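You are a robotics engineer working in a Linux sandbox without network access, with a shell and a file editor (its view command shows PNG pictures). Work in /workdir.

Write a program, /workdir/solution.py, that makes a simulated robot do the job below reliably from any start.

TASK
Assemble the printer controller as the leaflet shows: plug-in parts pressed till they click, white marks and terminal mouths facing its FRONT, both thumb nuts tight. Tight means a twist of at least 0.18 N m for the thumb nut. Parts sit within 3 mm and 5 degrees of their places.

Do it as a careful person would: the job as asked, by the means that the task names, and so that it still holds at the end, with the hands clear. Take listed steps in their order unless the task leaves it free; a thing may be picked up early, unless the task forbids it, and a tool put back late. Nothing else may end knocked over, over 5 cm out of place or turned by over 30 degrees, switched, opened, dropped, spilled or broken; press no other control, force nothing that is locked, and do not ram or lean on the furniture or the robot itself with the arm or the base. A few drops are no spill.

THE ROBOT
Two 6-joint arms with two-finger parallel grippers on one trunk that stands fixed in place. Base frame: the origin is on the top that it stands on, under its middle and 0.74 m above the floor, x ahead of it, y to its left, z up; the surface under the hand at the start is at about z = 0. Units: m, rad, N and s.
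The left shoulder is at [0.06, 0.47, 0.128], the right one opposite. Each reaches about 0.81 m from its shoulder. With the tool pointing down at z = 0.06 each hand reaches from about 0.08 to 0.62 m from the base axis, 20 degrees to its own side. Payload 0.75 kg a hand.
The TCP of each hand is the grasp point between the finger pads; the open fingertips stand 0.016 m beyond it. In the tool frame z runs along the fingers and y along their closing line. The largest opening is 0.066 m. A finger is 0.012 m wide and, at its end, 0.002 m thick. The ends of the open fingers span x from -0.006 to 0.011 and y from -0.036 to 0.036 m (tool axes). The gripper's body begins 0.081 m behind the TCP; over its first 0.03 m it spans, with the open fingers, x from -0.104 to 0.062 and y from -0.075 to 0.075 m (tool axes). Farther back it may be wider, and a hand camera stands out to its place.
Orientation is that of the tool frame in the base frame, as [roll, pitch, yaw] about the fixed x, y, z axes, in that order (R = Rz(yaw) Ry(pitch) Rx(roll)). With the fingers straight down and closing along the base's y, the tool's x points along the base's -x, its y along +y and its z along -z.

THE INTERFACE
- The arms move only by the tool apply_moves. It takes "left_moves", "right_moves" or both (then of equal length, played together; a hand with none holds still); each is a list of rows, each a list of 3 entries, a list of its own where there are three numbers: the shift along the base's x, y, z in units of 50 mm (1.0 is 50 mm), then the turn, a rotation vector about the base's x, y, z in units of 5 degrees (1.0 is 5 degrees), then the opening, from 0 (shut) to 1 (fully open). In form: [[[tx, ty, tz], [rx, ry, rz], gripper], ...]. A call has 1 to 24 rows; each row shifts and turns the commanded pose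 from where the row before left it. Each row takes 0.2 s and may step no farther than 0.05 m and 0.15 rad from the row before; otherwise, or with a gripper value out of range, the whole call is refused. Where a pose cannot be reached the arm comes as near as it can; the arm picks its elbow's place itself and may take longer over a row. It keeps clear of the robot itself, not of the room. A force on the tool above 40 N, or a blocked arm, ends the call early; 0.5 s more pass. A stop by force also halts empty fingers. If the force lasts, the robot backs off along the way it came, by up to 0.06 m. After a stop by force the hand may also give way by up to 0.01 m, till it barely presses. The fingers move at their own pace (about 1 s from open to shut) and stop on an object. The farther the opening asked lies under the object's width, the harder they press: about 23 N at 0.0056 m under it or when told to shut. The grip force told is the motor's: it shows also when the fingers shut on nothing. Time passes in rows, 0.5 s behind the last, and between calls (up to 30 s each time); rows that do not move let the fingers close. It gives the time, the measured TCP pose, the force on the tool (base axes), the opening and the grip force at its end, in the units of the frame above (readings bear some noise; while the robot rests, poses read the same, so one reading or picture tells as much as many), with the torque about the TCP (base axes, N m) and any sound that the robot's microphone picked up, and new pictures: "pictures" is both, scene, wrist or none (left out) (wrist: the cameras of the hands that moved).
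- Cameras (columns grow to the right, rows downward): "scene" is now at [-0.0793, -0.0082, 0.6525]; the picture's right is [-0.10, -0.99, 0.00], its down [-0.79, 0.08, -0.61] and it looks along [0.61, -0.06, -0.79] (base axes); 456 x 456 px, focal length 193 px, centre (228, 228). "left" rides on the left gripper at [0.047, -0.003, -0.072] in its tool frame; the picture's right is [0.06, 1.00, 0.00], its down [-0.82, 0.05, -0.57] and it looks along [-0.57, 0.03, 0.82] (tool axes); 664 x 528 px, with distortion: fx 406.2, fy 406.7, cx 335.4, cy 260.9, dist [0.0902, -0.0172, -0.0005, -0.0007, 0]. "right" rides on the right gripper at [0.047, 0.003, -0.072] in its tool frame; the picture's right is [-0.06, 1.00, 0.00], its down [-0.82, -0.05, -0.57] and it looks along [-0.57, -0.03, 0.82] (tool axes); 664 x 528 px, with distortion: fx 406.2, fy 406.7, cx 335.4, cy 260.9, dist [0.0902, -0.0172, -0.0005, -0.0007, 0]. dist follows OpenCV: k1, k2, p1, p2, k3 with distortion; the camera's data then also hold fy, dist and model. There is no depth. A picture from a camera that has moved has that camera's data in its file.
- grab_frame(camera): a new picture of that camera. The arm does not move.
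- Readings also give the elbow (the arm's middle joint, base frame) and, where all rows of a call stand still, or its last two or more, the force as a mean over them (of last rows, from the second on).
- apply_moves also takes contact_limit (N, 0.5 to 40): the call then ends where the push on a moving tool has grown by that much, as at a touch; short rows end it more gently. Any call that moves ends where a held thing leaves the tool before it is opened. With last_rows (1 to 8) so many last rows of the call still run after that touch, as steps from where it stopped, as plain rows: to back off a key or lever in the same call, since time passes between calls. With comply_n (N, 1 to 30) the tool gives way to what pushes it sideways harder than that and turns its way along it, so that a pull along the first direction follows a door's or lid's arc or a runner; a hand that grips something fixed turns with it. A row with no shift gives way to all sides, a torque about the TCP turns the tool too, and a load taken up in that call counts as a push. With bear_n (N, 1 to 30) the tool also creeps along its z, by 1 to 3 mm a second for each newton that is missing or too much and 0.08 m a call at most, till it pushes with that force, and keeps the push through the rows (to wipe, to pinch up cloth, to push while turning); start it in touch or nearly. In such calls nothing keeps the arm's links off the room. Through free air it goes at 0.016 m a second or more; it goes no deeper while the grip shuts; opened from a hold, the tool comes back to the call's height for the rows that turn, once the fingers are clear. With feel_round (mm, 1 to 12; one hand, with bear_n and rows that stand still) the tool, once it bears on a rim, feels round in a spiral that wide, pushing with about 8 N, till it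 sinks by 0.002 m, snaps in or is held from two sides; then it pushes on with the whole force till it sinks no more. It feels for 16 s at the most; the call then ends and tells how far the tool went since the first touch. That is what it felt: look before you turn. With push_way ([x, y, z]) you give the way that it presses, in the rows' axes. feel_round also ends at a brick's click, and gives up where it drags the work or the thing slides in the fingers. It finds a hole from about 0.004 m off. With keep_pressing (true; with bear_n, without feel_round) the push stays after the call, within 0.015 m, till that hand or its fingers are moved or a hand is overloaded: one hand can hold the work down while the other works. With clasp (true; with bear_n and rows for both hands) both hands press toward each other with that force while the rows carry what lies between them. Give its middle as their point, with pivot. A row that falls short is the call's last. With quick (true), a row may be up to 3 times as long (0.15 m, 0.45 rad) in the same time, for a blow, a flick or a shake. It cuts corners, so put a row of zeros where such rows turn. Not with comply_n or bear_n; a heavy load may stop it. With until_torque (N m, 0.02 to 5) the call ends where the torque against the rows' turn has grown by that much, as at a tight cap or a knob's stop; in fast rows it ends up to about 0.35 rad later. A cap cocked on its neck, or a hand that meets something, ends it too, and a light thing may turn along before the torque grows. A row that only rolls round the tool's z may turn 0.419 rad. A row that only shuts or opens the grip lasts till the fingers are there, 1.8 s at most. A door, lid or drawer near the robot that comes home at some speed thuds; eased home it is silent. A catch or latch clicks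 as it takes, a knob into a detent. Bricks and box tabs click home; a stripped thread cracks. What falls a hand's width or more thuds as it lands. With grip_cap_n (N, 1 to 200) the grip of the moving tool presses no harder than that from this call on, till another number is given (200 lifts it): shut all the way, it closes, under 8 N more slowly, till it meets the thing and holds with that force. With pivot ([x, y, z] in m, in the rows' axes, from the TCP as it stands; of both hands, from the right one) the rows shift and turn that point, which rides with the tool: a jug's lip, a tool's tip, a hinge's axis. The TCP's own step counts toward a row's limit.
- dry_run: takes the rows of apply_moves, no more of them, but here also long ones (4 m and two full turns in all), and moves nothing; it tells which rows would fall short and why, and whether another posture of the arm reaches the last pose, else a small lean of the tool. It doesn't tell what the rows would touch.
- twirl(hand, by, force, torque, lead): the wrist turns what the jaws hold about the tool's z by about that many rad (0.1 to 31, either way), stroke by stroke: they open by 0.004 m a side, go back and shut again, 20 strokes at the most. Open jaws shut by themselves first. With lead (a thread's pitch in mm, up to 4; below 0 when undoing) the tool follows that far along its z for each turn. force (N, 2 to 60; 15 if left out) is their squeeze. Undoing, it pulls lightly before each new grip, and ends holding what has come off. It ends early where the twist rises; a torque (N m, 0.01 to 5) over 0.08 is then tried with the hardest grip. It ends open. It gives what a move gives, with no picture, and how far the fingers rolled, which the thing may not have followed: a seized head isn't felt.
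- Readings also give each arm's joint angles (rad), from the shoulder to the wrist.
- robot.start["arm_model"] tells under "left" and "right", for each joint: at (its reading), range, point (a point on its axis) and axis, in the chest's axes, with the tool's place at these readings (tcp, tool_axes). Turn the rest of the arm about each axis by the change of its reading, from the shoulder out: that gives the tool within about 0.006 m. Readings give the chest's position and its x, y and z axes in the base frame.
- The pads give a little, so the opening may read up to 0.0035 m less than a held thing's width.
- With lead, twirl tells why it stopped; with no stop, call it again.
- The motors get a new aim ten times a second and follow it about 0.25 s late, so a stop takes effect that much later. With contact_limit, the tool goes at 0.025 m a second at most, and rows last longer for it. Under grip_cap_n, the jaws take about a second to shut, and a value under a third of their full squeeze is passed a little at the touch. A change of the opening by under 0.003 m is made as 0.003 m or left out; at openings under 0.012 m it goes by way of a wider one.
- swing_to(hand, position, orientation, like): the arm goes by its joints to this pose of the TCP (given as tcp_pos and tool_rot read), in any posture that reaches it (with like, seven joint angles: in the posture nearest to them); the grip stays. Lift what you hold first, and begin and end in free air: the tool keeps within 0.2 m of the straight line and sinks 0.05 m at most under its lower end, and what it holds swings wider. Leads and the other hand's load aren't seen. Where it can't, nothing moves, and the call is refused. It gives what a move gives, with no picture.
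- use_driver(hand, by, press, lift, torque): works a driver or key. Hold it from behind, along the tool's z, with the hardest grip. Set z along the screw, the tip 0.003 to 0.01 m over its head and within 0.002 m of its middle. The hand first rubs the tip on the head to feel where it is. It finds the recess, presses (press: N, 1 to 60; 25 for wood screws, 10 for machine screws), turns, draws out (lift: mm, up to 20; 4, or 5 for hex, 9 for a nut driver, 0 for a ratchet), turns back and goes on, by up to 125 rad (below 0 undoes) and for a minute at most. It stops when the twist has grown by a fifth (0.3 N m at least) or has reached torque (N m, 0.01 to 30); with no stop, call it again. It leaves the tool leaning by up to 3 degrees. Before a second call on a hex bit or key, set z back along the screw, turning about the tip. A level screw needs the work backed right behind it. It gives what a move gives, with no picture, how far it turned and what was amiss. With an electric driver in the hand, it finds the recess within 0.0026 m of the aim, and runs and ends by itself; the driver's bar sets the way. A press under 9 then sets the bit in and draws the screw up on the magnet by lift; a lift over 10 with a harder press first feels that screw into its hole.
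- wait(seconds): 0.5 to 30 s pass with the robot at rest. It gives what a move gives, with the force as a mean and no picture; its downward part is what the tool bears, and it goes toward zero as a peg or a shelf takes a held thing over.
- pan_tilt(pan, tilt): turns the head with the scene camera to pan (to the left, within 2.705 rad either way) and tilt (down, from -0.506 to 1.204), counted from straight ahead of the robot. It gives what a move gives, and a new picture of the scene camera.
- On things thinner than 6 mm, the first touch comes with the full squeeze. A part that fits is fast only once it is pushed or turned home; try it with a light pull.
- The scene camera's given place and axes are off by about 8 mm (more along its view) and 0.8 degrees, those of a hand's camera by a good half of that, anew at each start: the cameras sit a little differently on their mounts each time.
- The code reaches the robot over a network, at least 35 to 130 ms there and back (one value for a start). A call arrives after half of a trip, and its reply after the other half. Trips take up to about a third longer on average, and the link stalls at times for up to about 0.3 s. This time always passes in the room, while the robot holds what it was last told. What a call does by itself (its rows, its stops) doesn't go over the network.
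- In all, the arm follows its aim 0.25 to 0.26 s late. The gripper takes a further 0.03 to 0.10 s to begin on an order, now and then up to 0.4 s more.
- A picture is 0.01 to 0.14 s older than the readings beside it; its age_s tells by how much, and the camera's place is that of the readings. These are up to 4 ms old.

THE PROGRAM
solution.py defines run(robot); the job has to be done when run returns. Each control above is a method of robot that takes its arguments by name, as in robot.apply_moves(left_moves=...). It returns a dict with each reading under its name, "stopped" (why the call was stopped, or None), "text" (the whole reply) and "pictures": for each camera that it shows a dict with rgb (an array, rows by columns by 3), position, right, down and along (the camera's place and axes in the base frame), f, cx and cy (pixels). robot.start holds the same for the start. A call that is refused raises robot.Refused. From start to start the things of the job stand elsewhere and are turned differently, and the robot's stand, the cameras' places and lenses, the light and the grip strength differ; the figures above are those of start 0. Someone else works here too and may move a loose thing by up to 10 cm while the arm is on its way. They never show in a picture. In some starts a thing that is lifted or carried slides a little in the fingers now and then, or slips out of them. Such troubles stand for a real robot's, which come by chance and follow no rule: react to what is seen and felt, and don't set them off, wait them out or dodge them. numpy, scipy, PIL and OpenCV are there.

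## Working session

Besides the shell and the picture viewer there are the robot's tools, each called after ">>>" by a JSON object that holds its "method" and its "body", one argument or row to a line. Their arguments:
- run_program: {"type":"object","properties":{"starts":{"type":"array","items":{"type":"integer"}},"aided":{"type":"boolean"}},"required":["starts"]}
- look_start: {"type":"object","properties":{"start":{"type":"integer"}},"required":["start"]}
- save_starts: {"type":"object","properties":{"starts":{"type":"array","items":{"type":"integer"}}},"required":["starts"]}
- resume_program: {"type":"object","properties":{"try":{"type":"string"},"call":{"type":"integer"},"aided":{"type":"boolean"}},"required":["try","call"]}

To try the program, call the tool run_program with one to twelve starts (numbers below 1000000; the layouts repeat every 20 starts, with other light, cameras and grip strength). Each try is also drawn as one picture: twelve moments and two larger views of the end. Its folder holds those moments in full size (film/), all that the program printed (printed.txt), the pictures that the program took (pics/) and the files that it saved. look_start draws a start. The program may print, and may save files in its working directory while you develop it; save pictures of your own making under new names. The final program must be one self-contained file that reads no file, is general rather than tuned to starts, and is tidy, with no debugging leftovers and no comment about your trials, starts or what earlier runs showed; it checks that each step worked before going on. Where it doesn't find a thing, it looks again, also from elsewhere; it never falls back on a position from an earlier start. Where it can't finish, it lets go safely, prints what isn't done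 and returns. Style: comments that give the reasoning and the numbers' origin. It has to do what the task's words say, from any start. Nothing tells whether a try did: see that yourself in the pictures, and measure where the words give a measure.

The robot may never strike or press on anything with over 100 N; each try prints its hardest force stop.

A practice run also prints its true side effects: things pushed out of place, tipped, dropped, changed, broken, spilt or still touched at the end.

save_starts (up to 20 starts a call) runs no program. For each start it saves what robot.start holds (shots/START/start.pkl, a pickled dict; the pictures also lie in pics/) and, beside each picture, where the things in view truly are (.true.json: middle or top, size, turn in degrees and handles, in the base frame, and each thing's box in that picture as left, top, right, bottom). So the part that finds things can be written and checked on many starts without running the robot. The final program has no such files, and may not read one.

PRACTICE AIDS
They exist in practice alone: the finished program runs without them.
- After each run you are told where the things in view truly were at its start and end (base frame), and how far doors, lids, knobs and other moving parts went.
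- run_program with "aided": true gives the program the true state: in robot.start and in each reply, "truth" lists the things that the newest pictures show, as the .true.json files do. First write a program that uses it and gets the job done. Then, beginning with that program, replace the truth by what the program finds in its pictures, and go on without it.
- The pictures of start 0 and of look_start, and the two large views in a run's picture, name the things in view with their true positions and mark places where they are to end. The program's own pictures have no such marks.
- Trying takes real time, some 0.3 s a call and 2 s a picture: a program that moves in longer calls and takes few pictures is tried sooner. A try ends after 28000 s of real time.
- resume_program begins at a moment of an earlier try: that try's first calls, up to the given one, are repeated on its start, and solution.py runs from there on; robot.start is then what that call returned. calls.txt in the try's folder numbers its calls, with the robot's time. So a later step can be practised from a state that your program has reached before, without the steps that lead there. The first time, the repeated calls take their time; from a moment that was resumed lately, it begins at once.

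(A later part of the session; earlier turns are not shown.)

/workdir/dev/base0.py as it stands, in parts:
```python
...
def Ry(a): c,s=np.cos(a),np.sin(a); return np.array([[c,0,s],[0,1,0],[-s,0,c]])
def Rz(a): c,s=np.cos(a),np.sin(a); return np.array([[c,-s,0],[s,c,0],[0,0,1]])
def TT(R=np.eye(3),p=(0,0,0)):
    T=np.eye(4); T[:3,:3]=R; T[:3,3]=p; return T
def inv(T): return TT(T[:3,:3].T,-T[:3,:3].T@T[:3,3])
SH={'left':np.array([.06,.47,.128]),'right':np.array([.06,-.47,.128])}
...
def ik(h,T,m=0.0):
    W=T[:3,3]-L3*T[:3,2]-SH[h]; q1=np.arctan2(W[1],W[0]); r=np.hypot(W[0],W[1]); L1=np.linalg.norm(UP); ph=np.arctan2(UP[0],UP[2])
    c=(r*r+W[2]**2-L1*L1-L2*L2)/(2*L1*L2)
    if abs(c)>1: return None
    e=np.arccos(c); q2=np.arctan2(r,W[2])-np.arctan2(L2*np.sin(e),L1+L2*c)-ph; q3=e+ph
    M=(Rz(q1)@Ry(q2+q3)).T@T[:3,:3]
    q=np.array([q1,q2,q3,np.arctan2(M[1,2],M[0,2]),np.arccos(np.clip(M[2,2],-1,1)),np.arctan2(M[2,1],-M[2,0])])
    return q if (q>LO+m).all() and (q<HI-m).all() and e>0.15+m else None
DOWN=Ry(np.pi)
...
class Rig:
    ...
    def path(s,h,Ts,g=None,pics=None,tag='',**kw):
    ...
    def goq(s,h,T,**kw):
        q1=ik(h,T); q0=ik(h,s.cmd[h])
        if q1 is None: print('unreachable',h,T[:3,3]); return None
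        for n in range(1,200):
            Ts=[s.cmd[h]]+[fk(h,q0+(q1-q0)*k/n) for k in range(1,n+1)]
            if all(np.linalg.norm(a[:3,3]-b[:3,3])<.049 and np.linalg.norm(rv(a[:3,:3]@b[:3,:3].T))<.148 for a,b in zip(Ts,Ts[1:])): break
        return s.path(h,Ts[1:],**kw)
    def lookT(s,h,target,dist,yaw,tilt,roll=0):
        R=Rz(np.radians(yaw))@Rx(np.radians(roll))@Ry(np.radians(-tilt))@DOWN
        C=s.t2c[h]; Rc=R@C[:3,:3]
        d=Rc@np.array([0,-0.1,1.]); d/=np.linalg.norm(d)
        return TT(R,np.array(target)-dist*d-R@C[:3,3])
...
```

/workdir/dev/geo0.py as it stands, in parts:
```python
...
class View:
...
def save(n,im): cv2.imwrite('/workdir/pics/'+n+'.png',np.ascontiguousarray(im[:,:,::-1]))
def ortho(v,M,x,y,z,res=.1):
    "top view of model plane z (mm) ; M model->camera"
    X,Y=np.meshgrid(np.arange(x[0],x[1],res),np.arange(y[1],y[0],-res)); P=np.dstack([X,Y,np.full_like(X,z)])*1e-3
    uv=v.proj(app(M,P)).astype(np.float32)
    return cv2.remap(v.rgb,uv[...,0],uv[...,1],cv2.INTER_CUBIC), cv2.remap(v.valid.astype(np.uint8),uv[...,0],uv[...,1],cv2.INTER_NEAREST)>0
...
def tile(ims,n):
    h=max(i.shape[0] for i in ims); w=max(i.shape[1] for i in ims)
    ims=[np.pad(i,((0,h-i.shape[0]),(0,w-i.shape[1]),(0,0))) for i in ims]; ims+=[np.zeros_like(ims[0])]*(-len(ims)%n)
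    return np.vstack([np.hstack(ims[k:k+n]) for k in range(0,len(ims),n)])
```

View /workdir/pics/a.png

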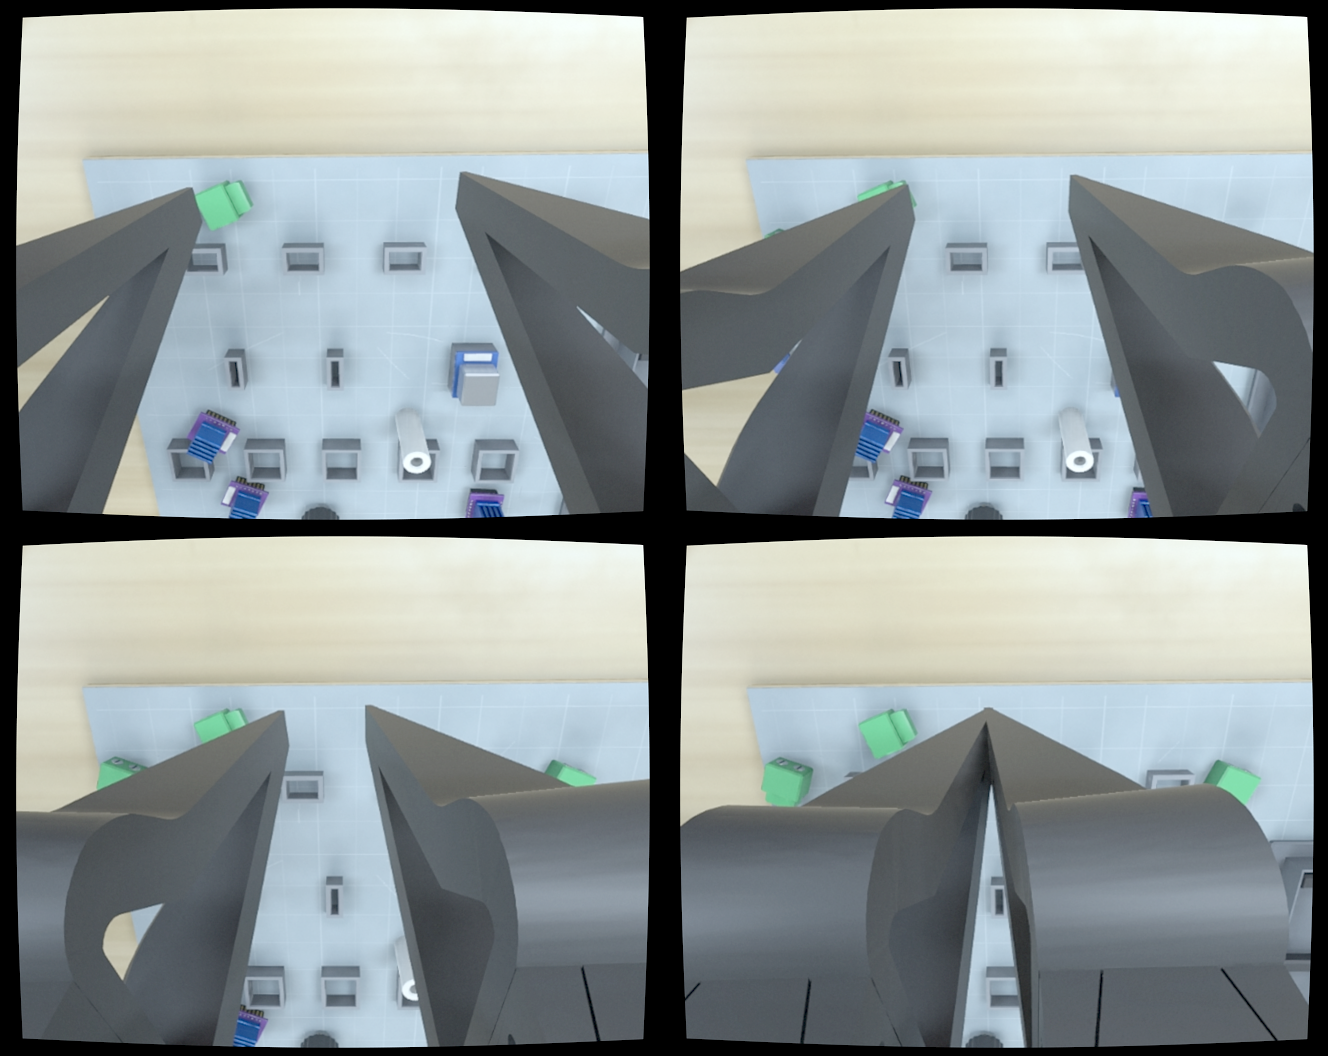

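```bash
cd /workdir; df -h . | tail -1; free -m | head -2; python3 - <<'E'
import pickle,numpy as np,cv2
log=pickle.load(open('/workdir/runs/006_start1/log.pkl','rb'))
a=log[1]['pictures']['right']['rgb']; b=cv2.imread('runs/006_start1/pics/001_right.png')[:,:,::-1]
print(np.abs(a.astype(int)-b).max(), log[1]['pictures']['right'].keys())
E
du -sh runs/006_start1/pics; head -c 700 runs/006_start1/calls.txt
cat > dev/rec.py <<'E'
import pickle, time, numpy as np, cv2, glob, os
def strip(r):
    r=dict(r); r['pictures']={k:{a:b for a,b in p.items() if a!='rgb'} for k,p in (r.get('pictures') or {}).items()}; return r
class Rec:
    "records every call (without the pixels, which the run folder holds anyway)"
    def __init__(s,robot):
        s._r=robot; s.start=robot.start; s.Refused=robot.Refused; s._f=open('rec.pkl','wb'); s.tag=''; s.n=0; s._put('start',{},robot.start)
    def _put(s,name,kw,r): pickle.dump((name,kw,strip(r) if isinstance(r,dict) else r,s.tag,time.time(),time.process_time()),s._f); s._f.flush()
    def __getattr__(s,name):
        def f(**kw):
            s.n+=1
            try: r=getattr(s._r,name)(**kw)
            except s.Refused as e: s._put(name,kw,str(e)); raise
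            s._put(name,kw,r); return r
        return f
def load(d):
    d=d if os.path.isdir(d) else '/workdir/runs/'+d; out=[]
    with open(d+'/rec.pkl','rb') as f:
        while True:
            try: name,kw,r,tag,t,cpu=pickle.load(f)
            except Exception: break
            if not isinstance(r,dict): r={'refused':r,'pictures':{}}
            r.update(call=name,kw=kw,tag=tag,real=t,cpu=cpu,n=len(out),dir=d); out.append(r)
    return out
def pic(r,cam):
    p=dict(r['pictures'][cam]); p['rgb']=np.ascontiguousarray(cv2.imread('%s/pics/%03d_%s.png'%(r['dir'],r['n'],cam))[:,:,::-1]); return p
E
cat > solution.py <<'E'
import sys; sys.path.insert(0,'/workdir/dev')
from base0 import *
from rec import Rec
def run(robot):
    robot=Rec(robot); g=Rig(robot); rng=np.random.default_rng(2); things={}
    def note(h,T,tag,**kw):
        robot.tag=tag; r=g.goq(h,T,**kw); g.log.clear()
        for t in (r or {}).get('truth',[]): things[(t['name'],tuple(t['centre']))]=t
    def view(h,c,d,tag,zmin,spread):
        best=None; q0=ik(h,g.cmd[h],-1)
        for k in range(400):
            T=g.lookT(h,c,d,rng.uniform(-180,180),rng.uniform(-40,15),rng.uniform(-20,20)); q=ik(h,T,.05)
            corners=np.array([[x,y,z,1] for x in(-.117,.062) for y in(-.075,.075) for z in(-.062,-.14)]+[[0,y,.016,1] for y in(-.04,.04)]+[[x,y,-.23,1] for x in(-.04,.04) for y in (-.04,.04)])@T.T
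            if q is not None and q[4]>.3 and corners[:,2].min()>zmin and (corners[:,0]-.35*corners[:,2]).max()<.48 and np.hypot(corners[:,0],corners[:,1]).min()>.1 and np.linalg.norm((corners[:,:3]-SH[h])[:,:2],axis=1).min()>.1:
                cost=abs(np.abs(q-q0).max()-spread)+rng.uniform(0,.3)
                if best is None or cost<best[0]: best=cost,T
        if best: note(h,best[1],tag,pics='wrist')
    for h,s in (('left',1),('right',-1)): note(h,TT(DOWN,[.3,s*.47,.25]),'park')
    robot.tag='scene'; robot.pan_tilt(pan=0,tilt=1.05)
    for h,s in (('left',1),('right',-1)):
        T=TT(Ry(.3)@DOWN,[.25,s*.42,.15])
        for op in (1,.6,.3,.1):
            note(h,T,'',g=op); robot.tag='fingers'; g.path(h,[T]*3,pics='wrist')
        note(h,TT(DOWN,[.3,s*.4,.2]),'',g=1)
        pts=[(.28,.3),(.42,.3),(.42,.18),(.28,.18),(.3,.05),(.42,.05),(.42,-.05),(.3,.25)] if h=='left' else [(.32,-.35),(.45,-.35),(.45,-.22),(.32,-.22),(.19,-.34),(.06,-.28),(.06,-.15),(.19,-.2),(.15,-.05),(.32,-.08),(.45,-.08),(.45,.06),(.32,.04)]
        for c in pts: view(h,[*c,.01],.26,'survey',.1,.7)
        if h=='left': note(h,TT(DOWN,[.3,s*.47,.25]),'park')
    parts=sorted([t for t in things.values() if max(t['size'])<.04],key=lambda t:np.arctan2(t['centre'][1]+.25,t['centre'][0]-.3))
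    for t in parts:
        for k in range(2): view('right',t['centre'],.17,'close',.085 if t['centre'][1]>-.2 and t['centre'][0]>.2 else .06,.7)
E
```

```text
/dev/vda        252G  2.0G   80G   3% /
               total        used        free      shared  buff/cache   available
Mem:            3987         353        3441          13         410        3633
0 dict_keys(['position', 'right', 'down', 'along', 'f', 'cx', 'cy', 'fy', 'dist', 'model', 'age_s', 'rgb'])
43M	runs/006_start1/pics
1 1.6 s apply_moves
2 4.7 s apply_moves
3 6.2 s apply_moves
4 8.8 s apply_moves
5 10.6 s apply_moves
6 13.3 s apply_moves
7 14.5 s apply_moves
8 16.3 s apply_moves
9 18.1 s apply_moves
10 18.9 s apply_moves
11 21.8 s apply_moves
12 23.2 s apply_moves
13 26.4 s apply_moves
14 28.3 s apply_moves
15 30.4 s apply_moves
16 32.0 s apply_moves
17 34.1 s apply_moves
18 36.3 s apply_moves
19 37.1 s apply_moves
20 39.0 s apply_moves
21 40.2 s apply_moves
22 41.3 s apply_moves
23 42.9 s apply_moves
24 48.2 s apply_moves
25 49.8 s apply_moves
26 51.6 s apply_moves
27 52.8 s apply_moves
28 53.7 s apply_moves
29 55.2 s apply_moves
30 57.0 s apply_moves
31 58.2 s apply_moves
32 60.9 s apply_moves
33 62.5 s
```

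>>> {"method": "run_program", "body": {
  "starts": [0,2,4,5,6,8,10,13,16,17,18,19],
  "aided": true
}}

```text
start 0: the program crashed; ended at 0 s after 0 calls; force stops 0; side effects: none; picture: runs/009_start0/film.png
truly, at the start (base frame, m): controller chassis middle [0.402, -0.023, 0.042], turned -84.0 degrees; main board middle [0.278, 0.2, 0.031], turned -90.0 degrees; bridge pillar middle [0.475, -0.21, 0.026], turned -94.0 degrees; bridge pillar middle [0.329, -0.163, 0.026], turned 176.0 degrees; fan bridge middle [0.425, 0.2, 0.027], turned -90.0 degrees; motor driver middle [0.4, -0.249, 0.02], turned 33.0 degrees; motor driver middle [0.366, -0.165, 0.02], turned 71.0 degrees; motor driver middle [0.37, -0.297, 0.022], turned -90.0 degrees; motor driver middle [0.297, -0.415, 0.02], turned 73.0 degrees; motor driver middle [0.322, -0.288, 0.021], turned -130.0 degrees; network module middle [0.305, -0.225, 0.021], turned -90.0 degrees; flat fuse middle [0.487, -0.336, 0.012], turned 27.0 degrees; flat fuse middle [0.466, -0.276, 0.012], turned 138.0 degrees; terminal block middle [0.138, -0.182, 0.007], turned 163.0 degrees; terminal block middle [0.128, -0.32, 0.007], turned -104.0 degrees; terminal block middle [0.236, -0.292, 0.016], turned 83.0 degrees
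truly, at the end (base frame, m): controller chassis middle [0.402, -0.023, 0.042], turned -84.0 degrees; main board middle [0.278, 0.2, 0.031], turned -90.0 degrees; bridge pillar middle [0.475, -0.21, 0.026], turned -94.0 degrees; bridge pillar middle [0.329, -0.163, 0.026], turned 176.0 degrees; fan bridge middle [0.425, 0.2, 0.027], turned -90.0 degrees; motor driver middle [0.4, -0.249, 0.02], turned 33.0 degrees; motor driver middle [0.366, -0.165, 0.02], turned 71.0 degrees; motor driver middle [0.37, -0.297, 0.022], turned -90.0 degrees; motor driver middle [0.297, -0.415, 0.02], turned 73.0 degrees; motor driver middle [0.322, -0.288, 0.021], turned -130.0 degrees; network module middle [0.305, -0.225, 0.021], turned -90.0 degrees; flat fuse middle [0.487, -0.336, 0.012], turned 27.0 degrees; flat fuse middle [0.466, -0.276, 0.012], turned 138.0 degrees; terminal block middle [0.138, -0.182, 0.007], turned 163.0 degrees; terminal block middle [0.128, -0.32, 0.007], turned -104.0 degrees; terminal block middle [0.236, -0.292, 0.016], turned 83.0 degrees
Traceback (most recent call last):
  File "solution.py", line 18, in run
    for h,s in (('left',1),('right',-1)): note(h,TT(DOWN,[.3,s*.47,.25]),'park')
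                                          ~~~~^^^^^^^^^^^^^^^^^^^^^^^^^^^^^^^^^^
  File "solution.py", line 7, in note
    robot.tag=tag; r=g.goq(h,T,**kw); g.log.clear()
                     ~~~~~^^^^^^^^^^
  File "/workdir/dev/base0.py", line 63, in goq
    Ts=[s.cmd[h]]+[fk(h,q0+(q1-q0)*k/n) for k in range(1,n+1)]
                            ~~^~~
TypeError: unsupported operand type(s) for -: 'float' and 'NoneType'

start 2: the program ran to its end; ended at 129 s after 75 calls; force stops 0; side effects: none; picture: runs/009_start2/film.png
truly, at the start (base frame, m): controller chassis middle [0.348, 0.018, 0.042], turned -90.0 degrees; main board middle [0.282, 0.268, 0.031], turned -90.0 degrees; bridge pillar middle [0.47, 0.044, 0.026], turned -100.0 degrees; bridge pillar middle [0.393, -0.191, 0.026], turned 137.0 degrees; fan bridge middle [0.429, 0.267, 0.027], turned -90.0 degrees; motor driver middle [0.325, -0.114, 0.02], turned 80.0 degrees; motor driver middle [0.462, -0.029, 0.02], turned 141.0 degrees; motor driver middle [0.346, -0.292, 0.02], turned -77.0 degrees; motor driver middle [0.491, -0.323, 0.02], turned 12.0 degrees; motor driver middle [0.298, -0.382, 0.01], turned -109.0 degrees; network module middle [0.307, -0.157, 0.021], turned -90.0 degrees; flat fuse middle [0.404, -0.268, 0.012], turned 4.0 degrees; terminal block middle [0.206, -0.118, 0.016], turned -30.0 degrees; terminal block middle [0.244, -0.379, 0.007], turned 126.0 degrees; terminal block middle [0.212, -0.219, 0.016], turned -172.0 degrees; terminal block middle [0.163, -0.211, 0.007], turned -97.0 degrees
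truly, at the end (base frame, m): controller chassis middle [0.348, 0.018, 0.042], turned -90.0 degrees; main board middle [0.282, 0.268, 0.031], turned -90.0 degrees; fan bridge middle [0.429, 0.267, 0.027], turned -90.0 degrees; motor driver middle [0.325, -0.114, 0.02], turned 80.0 degrees; motor driver middle [0.462, -0.029, 0.02], turned 141.0 degrees; motor driver middle [0.491, -0.323, 0.02], turned 12.0 degrees; network module middle [0.307, -0.157, 0.021], turned -90.0 degrees; terminal block middle [0.206, -0.118, 0.016], turned -30.0 degrees; terminal block middle [0.212, -0.219, 0.016], turned -172.0 degrees; terminal block middle [0.163, -0.211, 0.007], turned -97.0 degrees; thumb nut middle [0.442, -0.248, 0.017], turned -90.0 degrees; thumb nut middle [0.441, -0.308, 0.017], turned -90.0 degrees; controller kit board middle [0.343, 0.018, 0.01], turned -90.0 degrees

start 4: the program ran to its end; ended at 127 s after 73 calls; force stops 0; side effects: none; picture: runs/009_start4/film.png
truly, at the start (base frame, m): controller chassis middle [0.299, 0.038, 0.042], turned -90.0 degrees; main board middle [0.231, 0.287, 0.031], turned -90.0 degrees; bridge pillar middle [0.432, -0.132, 0.026], turned -38.0 degrees; bridge pillar middle [0.427, -0.08, 0.026], turned 19.0 degrees; fan bridge middle [0.378, 0.288, 0.027], turned -90.0 degrees; motor driver middle [0.349, -0.105, 0.021], turned 116.0 degrees; motor driver middle [0.425, -0.033, 0.02], turned -15.0 degrees; motor driver middle [0.324, -0.209, 0.022], turned -90.0 degrees; motor driver middle [0.441, -0.249, 0.02], turned 105.0 degrees; motor driver middle [0.292, -0.327, 0.02], turned -126.0 degrees; network module middle [0.261, -0.107, 0.018], turned -93.0 degrees; terminal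 block middle [0.045, -0.086, 0.007], turned 46.0 degrees; terminal block middle [0.125, -0.301, 0.009], turned 147.0 degrees; terminal block middle [0.028, -0.203, 0.007], turned -42.0 degrees; terminal block middle [0.157, -0.26, 0.016], turned 11.0 degrees; thumb nut middle [0.393, -0.19, 0.017], turned 105.0 degrees
truly, at the end (base frame, m): controller chassis middle [0.299, 0.038, 0.042], turned -90.0 degrees; main board middle [0.231, 0.287, 0.031], turned -90.0 degrees; fan bridge middle [0.378, 0.288, 0.027], turned -90.0 degrees; motor driver middle [0.292, -0.327, 0.02], turned -126.0 degrees; network module middle [0.261, -0.107, 0.018], turned -93.0 degrees; terminal block middle [0.045, -0.086, 0.007], turned 46.0 degrees; terminal block middle [0.125, -0.301, 0.009], turned 147.0 degrees; terminal block middle [0.028, -0.203, 0.007], turned -42.0 degrees; terminal block middle [0.157, -0.26, 0.016], turned 11.0 degrees; thumb nut middle [0.393, -0.19, 0.017], turned 105.0 degrees; thumb nut middle [0.385, -0.291, 0.017], turned 85.0 degrees; controller kit board middle [0.294, 0.038, 0.01], turned -90.0 degrees

start 5: the program ran to its end; ended at 118 s after 71 calls; force stops 0; side effects: none; picture: runs/009_start5/film.png
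truly, at the start (base frame, m): controller chassis middle [0.345, 0.0, 0.042], turned -90.0 degrees; main board middle [0.278, 0.25, 0.031], turned -90.0 degrees; bridge pillar middle [0.507, -0.104, 0.007], turned 89.0 degrees; fan bridge middle [0.425, 0.25, 0.027], turned -90.0 degrees; motor driver middle [0.311, -0.199, 0.021], turned 57.0 degrees; motor driver middle [0.297, -0.399, 0.01], turned 16.0 degrees; motor driver middle [0.413, -0.369, 0.02], turned 141.0 degrees; motor driver middle [0.353, -0.364, 0.02], turned -105.0 degrees; network module middle [0.327, -0.156, 0.019], turned 83.0 degrees; flat fuse middle [0.505, -0.29, 0.003], turned 65.0 degrees; terminal block middle [0.068, -0.138, 0.007], turned 143.0 degrees; terminal block middle [0.096, -0.299, 0.007], turned -128.0 degrees; terminal block middle [0.197, -0.287, 0.016], turned -89.0 degrees; terminal block middle [0.2, -0.358, 0.016], turned 31.0 degrees; thumb nut middle [0.44, -0.265, 0.017], turned -90.0 degrees; thumb nut middle [0.44, -0.325, 0.017], turned -90.0 degrees
truly, at the end (base frame, m): controller chassis middle [0.345, 0.0, 0.042], turned -90.0 degrees; main board middle [0.278, 0.25, 0.031], turned -90.0 degrees; fan bridge middle [0.425, 0.25, 0.027], turned -90.0 degrees; motor driver middle [0.413, -0.369, 0.02], turned 141.0 degrees; motor driver middle [0.353, -0.364, 0.02], turned -105.0 degrees; network module middle [0.327, -0.156, 0.019], turned 83.0 degrees; terminal block middle [0.068, -0.138, 0.007], turned 143.0 degrees; terminal block middle [0.096, -0.299, 0.007], turned -128.0 degrees; controller kit board middle [0.34, 0.0, 0.01], turned -90.0 degrees

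start 6: the program ran to its end; ended at 128 s after 72 calls; force stops 0; side effects: none; picture: runs/009_start6/film.png
truly, at the start (base frame, m): controller chassis middle [0.345, 0.0, 0.042], turned -90.0 degrees; main board middle [0.278, 0.25, 0.031], turned -90.0 degrees; bridge pillar middle [0.479, 0.113, 0.026], turned -99.0 degrees; bridge pillar middle [0.342, -0.13, 0.026], turned 153.0 degrees; fan bridge middle [0.425, 0.25, 0.027], turned -90.0 degrees; motor driver middle [0.478, -0.189, 0.02], turned -155.0 degrees; motor driver middle [0.458, -0.012, 0.02], turned -126.0 degrees; motor driver middle [0.521, -0.27, 0.01], turned 156.0 degrees; motor driver middle [0.394, -0.319, 0.02], turned -118.0 degrees; motor driver middle [0.374, -0.367, 0.02], turned 56.0 degrees; network module middle [0.482, -0.101, 0.018], turned 165.0 degrees; flat fuse middle [0.292, -0.382, 0.006], turned -108.0 degrees; flat fuse middle [0.332, -0.224, 0.012], turned -36.0 degrees; terminal block middle [0.108, -0.118, 0.007], turned 92.0 degrees; terminal block middle [0.066, -0.272, 0.007], turned 0.0 degrees; terminal block middle [0.203, -0.385, 0.007], turned -58.0 degrees
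truly, at the end (base frame, m): controller chassis middle [0.345, 0.0, 0.042], turned -90.0 degrees; main board middle [0.278, 0.25, 0.031], turned -90.0 degrees; fan bridge middle [0.425, 0.25, 0.027], turned -90.0 degrees; motor driver middle [0.478, -0.189, 0.02], turned -155.0 degrees; motor driver middle [0.458, -0.012, 0.02], turned -126.0 degrees; motor driver middle [0.394, -0.319, 0.02], turned -118.0 degrees; motor driver middle [0.374, -0.367, 0.02], turned 56.0 degrees; network module middle [0.482, -0.101, 0.018], turned 165.0 degrees; terminal block middle [0.108, -0.118, 0.007], turned 92.0 degrees; terminal block middle [0.066, -0.272, 0.007], turned 0.0 degrees; thumb nut middle [0.454, -0.248, 0.017], turned -120.0 degrees; thumb nut middle [0.44, -0.325, 0.017], turned -90.0 degrees; controller kit board middle [0.34, 0.0, 0.01], turned -90.0 degrees

start 8: the program ran to its end; ended at 133 s after 72 calls; force stops 0; side effects: none; picture: runs/009_start8/film.png
truly, at the start (base frame, m): controller chassis middle [0.345, 0.05, 0.042], turned -90.0 degrees; main board middle [0.278, 0.3, 0.031], turned -90.0 degrees; bridge pillar middle [0.478, 0.065, 0.026], turned 85.0 degrees; bridge pillar middle [0.33, -0.135, 0.026], turned 7.0 degrees; fan bridge middle [0.425, 0.3, 0.027], turned -90.0 degrees; motor driver middle [0.44, -0.125, 0.02], turned -22.0 degrees; motor driver middle [0.344, -0.093, 0.02], turned -177.0 degrees; motor driver middle [0.305, -0.174, 0.02], turned -44.0 degrees; motor driver middle [0.331, -0.266, 0.02], turned -14.0 degrees; motor driver middle [0.518, -0.226, 0.01], turned -25.0 degrees; network module middle [0.449, -0.065, 0.018], turned -145.0 degrees; flat fuse middle [0.29, -0.34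, 0.003], turned -110.0 degrees; flat fuse middle [0.483, -0.285, 0.012], turned -84.0 degrees; terminal block middle [0.11, -0.036, 0.007], turned 3.0 degrees; terminal block middle [0.203, -0.283, 0.016], turned 0.0 degrees; terminal block middle [0.181, -0.204, 0.011], turned -127.0 degrees
truly, at the end (base frame, m): controller chassis middle [0.345, 0.05, 0.042], turned -90.0 degrees; main board middle [0.278, 0.3, 0.031], turned -90.0 degrees; bridge pillar middle [0.478, 0.065, 0.026], turned 85.0 degrees; bridge pillar middle [0.33, -0.135, 0.026], turned 7.0 degrees; fan bridge middle [0.425, 0.3, 0.027], turned -90.0 degrees; motor driver middle [0.44, -0.125, 0.02], turned -22.0 degrees; motor driver middle [0.344, -0.093, 0.02], turned -177.0 degrees; motor driver middle [0.305, -0.174, 0.02], turned -44.0 degrees; motor driver middle [0.331, -0.266, 0.02], turned -14.0 degrees; motor driver middle [0.518, -0.226, 0.01], turned -25.0 degrees; network module middle [0.449, -0.065, 0.018], turned -145.0 degrees; terminal block middle [0.11, -0.036, 0.007], turned 3.0 degrees; terminal block middle [0.203, -0.283, 0.016], turned 0.0 degrees; terminal block middle [0.181, -0.204, 0.011], turned -127.0 degrees; terminal block middle [0.064, -0.231, 0.007], turned -168.0 degrees; thumb nut middle [0.425, -0.202, 0.017], turned 139.0 degrees

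start 10: the program ran to its end; ended at 133 s after 73 calls; force stops 0; side effects: none; picture: runs/009_start10/film.png
truly, at the start (base frame, m): controller chassis middle [0.345, 0.0, 0.042], turned -90.0 degrees; main board middle [0.278, 0.25, 0.031], turned -90.0 degrees; bridge pillar middle [0.506, 0.091, 0.016], turned -98.0 degrees; bridge pillar middle [0.295, -0.195, 0.026], turned 105.0 degrees; fan bridge middle [0.425, 0.25, 0.027], turned -90.0 degrees; motor driver middle [0.321, -0.152, 0.021], turned -169.0 degrees; motor driver middle [0.454, -0.159, 0.022], turned -116.0 degrees; motor driver middle [0.294, -0.343, 0.02], turned -21.0 degrees; motor driver middle [0.347, -0.326, 0.021], turned 0.0 degrees; motor driver middle [0.476, -0.369, 0.02], turned 20.0 degrees; network module middle [0.476, -0.218, 0.018], turned -178.0 degrees; flat fuse middle [0.367, -0.371, 0.012], turned -88.0 degrees; terminal block middle [0.251, -0.131, 0.016], turned 69.0 degrees; terminal block middle [0.217, -0.356, 0.016], turned -107.0 degrees; terminal block middle [0.149, -0.246, 0.007], turned -137.0 degrees; terminal block middle [0.204, -0.299, 0.016], turned 66.0 degrees
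truly, at the end (base frame, m): controller chassis middle [0.345, 0.0, 0.042], turned -90.0 degrees; main board middle [0.278, 0.25, 0.031], turned -90.0 degrees; bridge pillar middle [0.506, 0.091, 0.016], turned -98.0 degrees; fan bridge middle [0.425, 0.25, 0.027], turned -90.0 degrees; motor driver middle [0.321, -0.152, 0.021], turned -169.0 degrees; motor driver middle [0.294, -0.343, 0.02], turned -21.0 degrees; motor driver middle [0.476, -0.369, 0.02], turned 20.0 degrees; network module middle [0.476, -0.218, 0.018], turned -178.0 degrees; terminal block middle [0.251, -0.131, 0.016], turned 69.0 degrees; terminal block middle [0.217, -0.356, 0.016], turned -107.0 degrees; terminal block middle [0.149, -0.246, 0.007], turned -137.0 degrees; terminal block middle [0.204, -0.299, 0.016], turned 66.0 degrees; thumb nut middle [0.44, -0.273, 0.017], turned -33.0 degrees; thumb nut middle [0.44, -0.325, 0.017], turned -90.0 degrees; controller kit board middle [0.34, 0.0, 0.01], turned -90.0 degrees

start 13: the program ran to its end; ended at 127 s after 71 calls; force stops 0; side effects: none; picture: runs/009_start13/film.png
truly, at the start (base frame, m): controller chassis middle [0.358, -0.008, 0.042], turned 79.0 degrees; main board middle [0.228, 0.25, 0.031], turned -90.0 degrees; bridge pillar middle [0.39, -0.16, 0.026], turned -90.0 degrees; bridge pillar middle [0.398, -0.205, 0.026], turned -36.0 degrees; fan bridge middle [0.375, 0.25, 0.027], turned -90.0 degrees; motor driver middle [0.355, -0.162, 0.02], turned -88.0 degrees; motor driver middle [0.425, -0.162, 0.02], turned 169.0 degrees; motor driver middle [0.278, -0.316, 0.02], turned -109.0 degrees; motor driver middle [0.32, -0.293, 0.022], turned -90.0 degrees; motor driver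 middle [0.391, -0.368, 0.02], turned 161.0 degrees; network module middle [0.278, -0.172, 0.019], turned 1.0 degrees; flat fuse middle [0.353, -0.383, 0.003], turned 58.0 degrees; flat fuse middle [0.244, -0.367, 0.012], turned -97.0 degrees; terminal block middle [0.146, -0.157, 0.016], turned 89.0 degrees; terminal block middle [0.177, -0.336, 0.016], turned -137.0 degrees; terminal block middle [0.092, -0.215, 0.007], turned 159.0 degrees
truly, at the end (base frame, m): controller chassis middle [0.358, -0.008, 0.042], turned 79.0 degrees; main board middle [0.228, 0.25, 0.031], turned -90.0 degrees; bridge pillar middle [0.39, -0.16, 0.026], turned -90.0 degrees; bridge pillar middle [0.398, -0.205, 0.026], turned -36.0 degrees; fan bridge middle [0.375, 0.25, 0.027], turned -90.0 degrees; motor driver middle [0.355, -0.162, 0.02], turned -88.0 degrees; motor driver middle [0.425, -0.162, 0.02], turned 169.0 degrees; motor driver middle [0.391, -0.368, 0.02], turned 161.0 degrees; network module middle [0.278, -0.172, 0.019], turned 1.0 degrees; flat fuse middle [0.244, -0.367, 0.012], turned -97.0 degrees; terminal block middle [0.146, -0.157, 0.016], turned 89.0 degrees; terminal block middle [0.092, -0.215, 0.007], turned 159.0 degrees; terminal block middle [0.019, -0.324, 0.007], turned 171.0 degrees; thumb nut middle [0.39, -0.265, 0.017], turned -90.0 degrees; thumb nut middle [0.39, -0.325, 0.017], turned -90.0 degrees; controller kit board middle [0.29, 0.0, 0.01], turned -90.0 degrees

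start 16: the program ran to its end; ended at 122 s after 73 calls; force stops 0; side effects: none; picture: runs/009_start16/film.png
truly, at the start (base frame, m): controller chassis middle [0.345, 0.0, 0.042], turned -90.0 degrees; main board middle [0.278, 0.25, 0.031], turned -90.0 degrees; bridge pillar middle [0.478, -0.095, 0.026], turned 142.0 degrees; bridge pillar middle [0.507, -0.009, 0.013], turned -49.0 degrees; fan bridge middle [0.425, 0.25, 0.027], turned -90.0 degrees; motor driver middle [0.467, 0.042, 0.02], turned 75.0 degrees; motor driver middle [0.337, -0.181, 0.02], turned 20.0 degrees; motor driver middle [0.316, -0.275, 0.02], turned 111.0 degrees; motor driver middle [0.505, -0.28, 0.013], turned -74.0 degrees; motor driver middle [0.37, -0.339, 0.022], turned -90.0 degrees; network module middle [0.477, -0.159, 0.018], turned 52.0 degrees; flat fuse middle [0.321, -0.381, 0.003], turned -161.0 degrees; terminal block middle [0.199, -0.194, 0.016], turned -179.0 degrees; terminal block middle [0.247, -0.389, 0.007], turned 161.0 degrees; terminal block middle [0.239, -0.339, 0.016], turned 138.0 degrees; terminal block middle [0.178, -0.325, 0.011], turned -147.0 degrees
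truly, at the end (base frame, m): controller chassis middle [0.345, 0.0, 0.042], turned -90.0 degrees; main board middle [0.278, 0.25, 0.031], turned -90.0 degrees; bridge pillar middle [0.507, -0.009, 0.013], turned -49.0 degrees; fan bridge middle [0.425, 0.25, 0.027], turned -90.0 degrees; motor driver middle [0.467, 0.042, 0.02], turned 75.0 degrees; motor driver middle [0.337, -0.181, 0.02], turned 20.0 degrees; motor driver middle [0.316, -0.275, 0.02], turned 111.0 degrees; network module middle [0.477, -0.159, 0.018], turned 52.0 degrees; terminal block middle [0.199, -0.194, 0.016], turned -179.0 degrees; terminal block middle [0.247, -0.389, 0.007], turned 161.0 degrees; terminal block middle [0.239, -0.339, 0.016], turned 138.0 degrees; terminal block middle [0.178, -0.325, 0.011], turned -147.0 degrees; thumb nut middle [0.44, -0.265, 0.017], turned -90.0 degrees; thumb nut middle [0.441, -0.384, 0.013], turned -3.0 degrees; controller kit board middle [0.34, 0.0, 0.01], turned -90.0 degrees

start 17: the program crashed; ended at 0 s after 0 calls; force stops 0; side effects: none; picture: runs/009_start17/film.png
truly, at the start (base frame, m): controller chassis middle [0.345, 0.0, 0.042], turned -90.0 degrees; main board middle [0.278, 0.25, 0.031], turned -90.0 degrees; bridge pillar middle [0.347, -0.138, 0.026], turned 83.0 degrees; bridge pillar middle [0.425, -0.145, 0.026], turned 64.0 degrees; fan bridge middle [0.425, 0.25, 0.027], turned -90.0 degrees; motor driver middle [0.478, -0.122, 0.02], turned 133.0 degrees; motor driver middle [0.459, -0.023, 0.02], turned 84.0 degrees; motor driver middle [0.326, -0.256, 0.02], turned 177.0 degrees; motor driver middle [0.489, -0.367, 0.02], turned -102.0 degrees; motor driver middle [0.294, -0.358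, 0.02], turned -32.0 degrees; network module middle [0.468, 0.045, 0.018], turned 118.0 degrees; flat fuse middle [0.349, -0.378, 0.007], turned -90.0 degrees; terminal block middle [0.118, -0.116, 0.007], turned -6.0 degrees; terminal block middle [0.177, -0.34, 0.009], turned 43.0 degrees; terminal block middle [0.19, -0.257, 0.016], turned 10.0 degrees; terminal block middle [0.226, -0.388, 0.007], turned -152.0 degrees
truly, at the end (base frame, m): controller chassis middle [0.345, 0.0, 0.042], turned -90.0 degrees; main board middle [0.278, 0.25, 0.031], turned -90.0 degrees; bridge pillar middle [0.347, -0.138, 0.026], turned 83.0 degrees; bridge pillar middle [0.425, -0.145, 0.026], turned 64.0 degrees; fan bridge middle [0.425, 0.25, 0.027], turned -90.0 degrees; motor driver middle [0.478, -0.122, 0.02], turned 133.0 degrees; motor driver middle [0.459, -0.023, 0.02], turned 84.0 degrees; motor driver middle [0.326, -0.256, 0.02], turned 177.0 degrees; motor driver middle [0.489, -0.367, 0.02], turned -102.0 degrees; motor driver middle [0.294, -0.358, 0.02], turned -32.0 degrees; network module middle [0.468, 0.045, 0.018], turned 118.0 degrees; flat fuse middle [0.349, -0.378, 0.007], turned -90.0 degrees; terminal block middle [0.118, -0.116, 0.007], turned -6.0 degrees; terminal block middle [0.177, -0.34, 0.009], turned 43.0 degrees; terminal block middle [0.19, -0.257, 0.016], turned 10.0 degrees; terminal block middle [0.226, -0.388, 0.007], turned -152.0 degrees
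Traceback (most recent call last):
  File "solution.py", line 18, in run
    for h,s in (('left',1),('right',-1)): note(h,TT(DOWN,[.3,s*.47,.25]),'park')
                                          ~~~~^^^^^^^^^^^^^^^^^^^^^^^^^^^^^^^^^^
  File "solution.py", line 7, in note
    robot.tag=tag; r=g.goq(h,T,**kw); g.log.clear()
                     ~~~~~^^^^^^^^^^
  File "/workdir/dev/base0.py", line 63, in goq
    Ts=[s.cmd[h]]+[fk(h,q0+(q1-q0)*k/n) for k in range(1,n+1)]
                            ~~^~~
TypeError: unsupported operand type(s) for -: 'float' and 'NoneType'

start 18: the program ran to its end; ended at 135 s after 75 calls; force stops 0; side effects: none; picture: runs/009_start18/film.png
truly, at the start (base frame, m): controller chassis middle [0.345, 0.0, 0.042], turned -90.0 degrees; main board middle [0.278, 0.25, 0.031], turned -90.0 degrees; bridge pillar middle [0.464, 0.029, 0.026], turned -133.0 degrees; fan bridge middle [0.425, 0.25, 0.027], turned -90.0 degrees; motor driver middle [0.37, -0.201, 0.022], turned -90.0 degrees; motor driver middle [0.37, -0.247, 0.022], turned -90.0 degrees; motor driver middle [0.331, -0.317, 0.02], turned -77.0 degrees; motor driver middle [0.512, -0.269, 0.013], turned -117.0 degrees; network module middle [0.305, -0.175, 0.021], turned -90.0 degrees; flat fuse middle [0.363, -0.387, 0.003], turned -17.0 degrees; flat fuse middle [0.465, -0.326, 0.012], turned 112.0 degrees; terminal block middle [0.103, -0.279, 0.007], turned -175.0 degrees; terminal block middle [0.16, -0.268, 0.007], turned -5.0 degrees; thumb nut middle [0.44, -0.265, 0.017], turned -90.0 degrees; thumb nut middle [0.459, -0.377, 0.012], turned 156.0 degrees; controller kit board middle [0.34, 0.0, 0.01], turned -90.0 degrees
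truly, at the end (base frame, m): controller chassis middle [0.344, -0.018, 0.042], turned -96.0 degrees; main board middle [0.278, 0.25, 0.031], turned -90.0 degrees; fan bridge middle [0.425, 0.25, 0.027], turned -90.0 degrees; motor driver middle [0.315, -0.212, 0.02], turned -105.0 degrees; motor driver middle [0.37, -0.247, 0.022], turned -90.0 degrees; network module middle [0.305, -0.175, 0.021], turned -90.0 degrees; terminal block middle [0.206, -0.184, 0.016], turned 118.0 degrees; terminal block middle [0.103, -0.279, 0.007], turned -175.0 degrees; terminal block middle [0.244, -0.287, 0.016], turned 58.0 degrees; terminal block middle [0.16, -0.268, 0.007], turned -5.0 degrees; controller kit board middle [0.34, 0.0, 0.01], turned -90.0 degrees; controller leaflet middle [0.603, -0.007, 0.133], turned -90.0 degrees

start 19: the program ran to its end; ended at 131 s after 73 calls; force stops 0; side effects: none; picture: runs/009_start19/film.png
truly, at the start (base frame, m): controller chassis middle [0.357, 0.004, 0.042], turned -90.0 degrees; main board middle [0.278, 0.25, 0.031], turned -90.0 degrees; bridge pillar middle [0.314, -0.131, 0.026], turned -158.0 degrees; bridge pillar middle [0.459, -0.055, 0.026], turned -172.0 degrees; fan bridge middle [0.425, 0.25, 0.027], turned -90.0 degrees; motor driver middle [0.454, -0.202, 0.021], turned -13.0 degrees; motor driver middle [0.315, -0.197, 0.021], turned 90.0 degrees; motor driver middle [0.521, -0.341, 0.01], turned 24.0 degrees; motor driver middle [0.482, -0.267, 0.02], turned -147.0 degrees; motor driver middle [0.294, -0.358, 0.02], turned -173.0 degrees; network module middle [0.467, 0.071, 0.018], turned 166.0 degrees; terminal block middle [0.206, -0.137, 0.016], turned 59.0 degrees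; terminal block middle [0.253, -0.293, 0.016], turned -1.0 degrees; terminal block middle [0.154, -0.343, 0.007], turned -43.0 degrees; terminal block middle [0.212, -0.388, 0.011], turned -19.0 degrees; thumb nut middle [0.44, -0.265, 0.017], turned -90.0 degrees
truly, at the end (base frame, m): controller chassis middle [0.357, 0.004, 0.042], turned -90.0 degrees; main board middle [0.278, 0.25, 0.031], turned -90.0 degrees; bridge pillar middle [0.314, -0.131, 0.026], turned -158.0 degrees; fan bridge middle [0.425, 0.25, 0.027], turned -90.0 degrees; motor driver middle [0.315, -0.197, 0.021], turned 90.0 degrees; motor driver middle [0.521, -0.341, 0.01], turned 24.0 degrees; motor driver middle [0.482, -0.267, 0.02], turned -147.0 degrees; motor driver middle [0.294, -0.358, 0.02], turned -173.0 degrees; network module middle [0.467, 0.071, 0.018], turned 166.0 degrees; flat fuse middle [0.28, -0.207, 0.012], turned 15.0 degrees; terminal block middle [0.206, -0.137, 0.016], turned 59.0 degrees; terminal block middle [0.253, -0.293, 0.016], turned -1.0 degrees; terminal block middle [0.154, -0.343, 0.007], turned -43.0 degrees; terminal block middle [0.212, -0.388, 0.011], turned -19.0 degrees; controller kit board middle [0.34, 0.0, 0.01], turned -90.0 degrees; controller leaflet middle [0.613, 0.028, 0.133], turned -91.0 degrees
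```

```bash
cd /workdir/dev
python3 - <<'E'
from geo0 import *
from rec import *
ims=[]
for s in (2,4,6,8,13,18):
    L=load(f'009_start{s}'); r=[r for r in L if r['tag']=='scene'][0]; p=pic(r,'scene')
    if s==2: ims.append(p['rgb']); print({k:v for k,v in p.items() if k!='rgb'}); print(L[-1]['real']-L[0]['real'],L[-1]['clock'])
    else:
        v=View(p); im,_=ortho(v,inv(v.T)@TT(Rz(-np.pi/2)),(-500,500),(-100,800),9,2.); ims.append(im)
save('a',tile(ims,3))
L=load('009_start18'); last=None
for r in L:
    for t in r.get('truth',[]):
        if t['name']=='controller chassis' and t['centre']!=last: last=t['centre']; print(r['n'],r['tag'],last,t['yaw'],r['right_tcp_pos'],r['left_tcp_pos'])
E
```

```text
{'position': array([-8.840e-02,  1.000e-04,  6.422e-01]), 'right': array([ 0.0014, -1.    ,  0.    ]), 'down': array([-0.868 , -0.0013, -0.4965]), 'along': array([ 4.965e-01,  7.000e-04, -8.680e-01]), 'f': 183.6, 'cx': 228.0, 'cy': 228.0, 'age_s': 0.033}
163.6001536846161 129.4[ WARN:0@0.299] global loadsave.cpp:275 findDecoder imread_('/workdir/runs/009_start8/pics/003_scene.png'): can't open/read file: check file path/integrity
Traceback (most recent call last):
  File "<stdin>", line 5, in <module>
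  File "/workdir/dev/rec.py", line 26, in pic
    p=dict(r['pictures'][cam]); p['rgb']=np.ascontiguousarray(cv2.imread('%s/pics/%03d_%s.png'%(r['dir'],r['n'],cam))[:,:,::-1]); return p
                                                              ~~~~~~~~~~~~~~~~~~~~~~~~~~~~~~~~~~~~~~~~~~~~~~~~~~~~~~~^^^^^^^^^^
TypeError: 'NoneType' object is not subscriptable
```

View /workdir/pics/a.png

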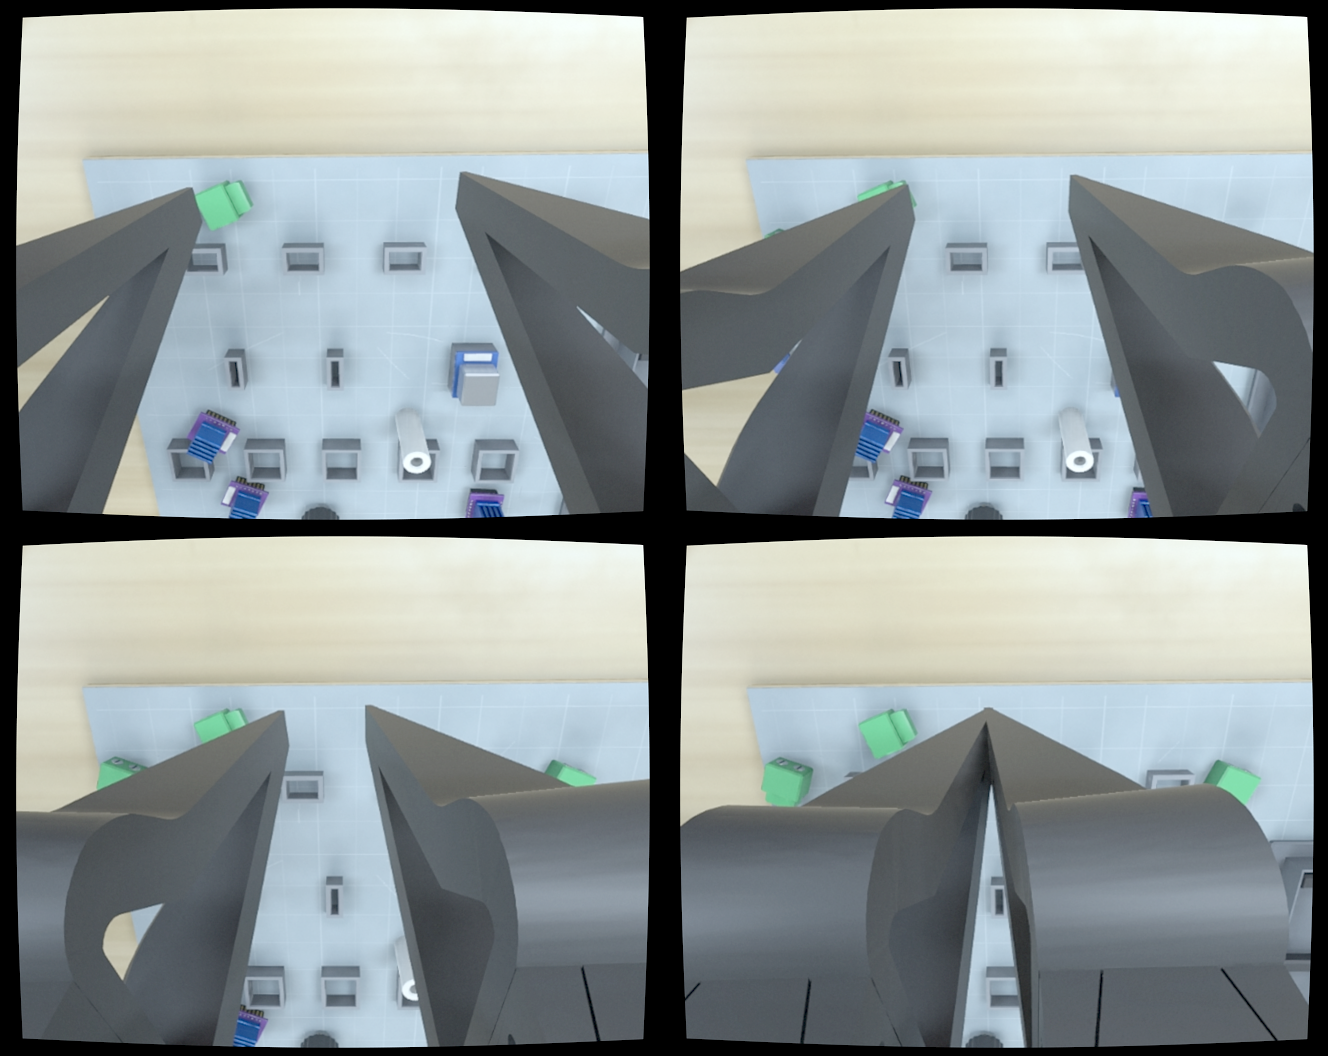

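```bash
cd /workdir/runs; for s in 2 4 5 6 8 10 13 16 18 19; do echo $s $(ls 009_start$s/pics/*.png | wc -l) $(ls 009_start$s/pics/*scene.png | xargs -n1 basename); done; head -8 009_start8/calls.txt; cd ../dev; python3 -c "
from rec import *
for s in (2,4,5,6,8,10,13,16,18,19):
    L=load(f'009_start{s}'); print(s,len(L),L[0]['real']%10000,L[-1]['real']-L[0]['real'],[r['n'] for r in L if r['tag']=='scene'],sum(len(r['pictures']) for r in L))
L=load('009_start8'); print([(r['n'],r['call'],r.get('stopped'),list(r['pictures'])) for r in L[:6]])"
```

```text
2 65 000_scene.png 003_scene.png
4 63 000_scene.png 003_scene.png
5 61 000_scene.png 003_scene.png
6 61 000_scene.png 003_scene.png
8 61 000_scene.png 004_scene.png
10 63 000_scene.png 003_scene.png
13 61 000_scene.png 003_scene.png
16 63 000_scene.png 003_scene.png
18 64 000_scene.png 003_scene.png
19 63 000_scene.png 003_scene.png
1 3.0 s apply_moves
2 5.1 s apply_moves
3 6.2 s pan_tilt
4 7.9 s apply_moves
5 9.3 s apply_moves
6 10.5 s apply_moves
7 11.7 s apply_moves
8 13.1 s apply_moves
2 76 8707.925236225128 163.6001536846161 [3] 65
4 74 8710.237291574478 159.78624629974365 [3] 63
5 72 8780.024481773376 142.6139588356018 [3] 61
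6 73 8778.709627389908 149.32799744606018 [3] 61
8 73 8780.147119283676 152.6503279209137 [3] 61
10 74 8779.62604212761 151.86401534080505 [3] 63
13 72 8747.679303407669 152.69756889343262 [3] 61
16 74 8746.539351701736 151.02984070777893 [3] 63
18 76 8711.030495882034 166.9589409828186 [3] 64
19 74 8747.511136293411 157.45255064964294 [3] 63
[(0, 'start', None, ['scene', 'right', 'left']), (1, 'apply_moves', None, []), (2, 'apply_moves', None, []), (3, 'pan_tilt', None, ['scene']), (4, 'apply_moves', None, []), (5, 'apply_moves', None, ['left'])]
```

```bash
cd /workdir/dev; python3 - <<'E'
s=open('rec.py').read()
s=s.replace("""    return out
def pic""","""    for cam in ('scene','left','right'):
        for r,f in zip([r for r in out if cam in r['pictures']],sorted(glob.glob(d+'/pics/*_%s.png'%cam),key=lambda f:int(os.path.basename(f).split('_')[0]))): r['pictures'][cam]['file']=f
    return out
def pic""").replace("cv2.imread('%s/pics/%03d_%s.png'%(r['dir'],r['n'],cam))","cv2.imread(p['file'])")
open('rec.py','w').write(s)
E
python3 - <<'E'
from geo0 import *
from rec import *
ims=[]
for s in (2,4,6,8,13,18):
    L=load(f'009_start{s}'); r=[r for r in L if r['tag']=='scene'][0]; p=pic(r,'scene')
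    if s==2: ims.append(p['rgb'])
    else:
        v=View(p); im,_=ortho(v,inv(v.T)@TT(Rz(-np.pi/2)),(-500,500),(-100,800),9,2.); ims.append(im)
save('a',tile(ims,3))
L=load('009_start18'); last=None
for r in L:
    for t in r.get('truth',[]):
        if t['name']=='controller chassis' and t['centre']!=last: last=t['centre']; print(r['n'],r['tag'],last,t['yaw'],r['right_tcp_pos'],r['left_tcp_pos'])
E
```

```text
0  [0.345, 0.0, 0.042] -90.0 [0.3851, -0.317, 0.2196] [0.3517, 0.0327, 0.218]
70 close [0.344, -0.018, 0.042] -96.0 [0.3519, -0.1957, 0.0873] [0.2985, 0.471, 0.2555]
```

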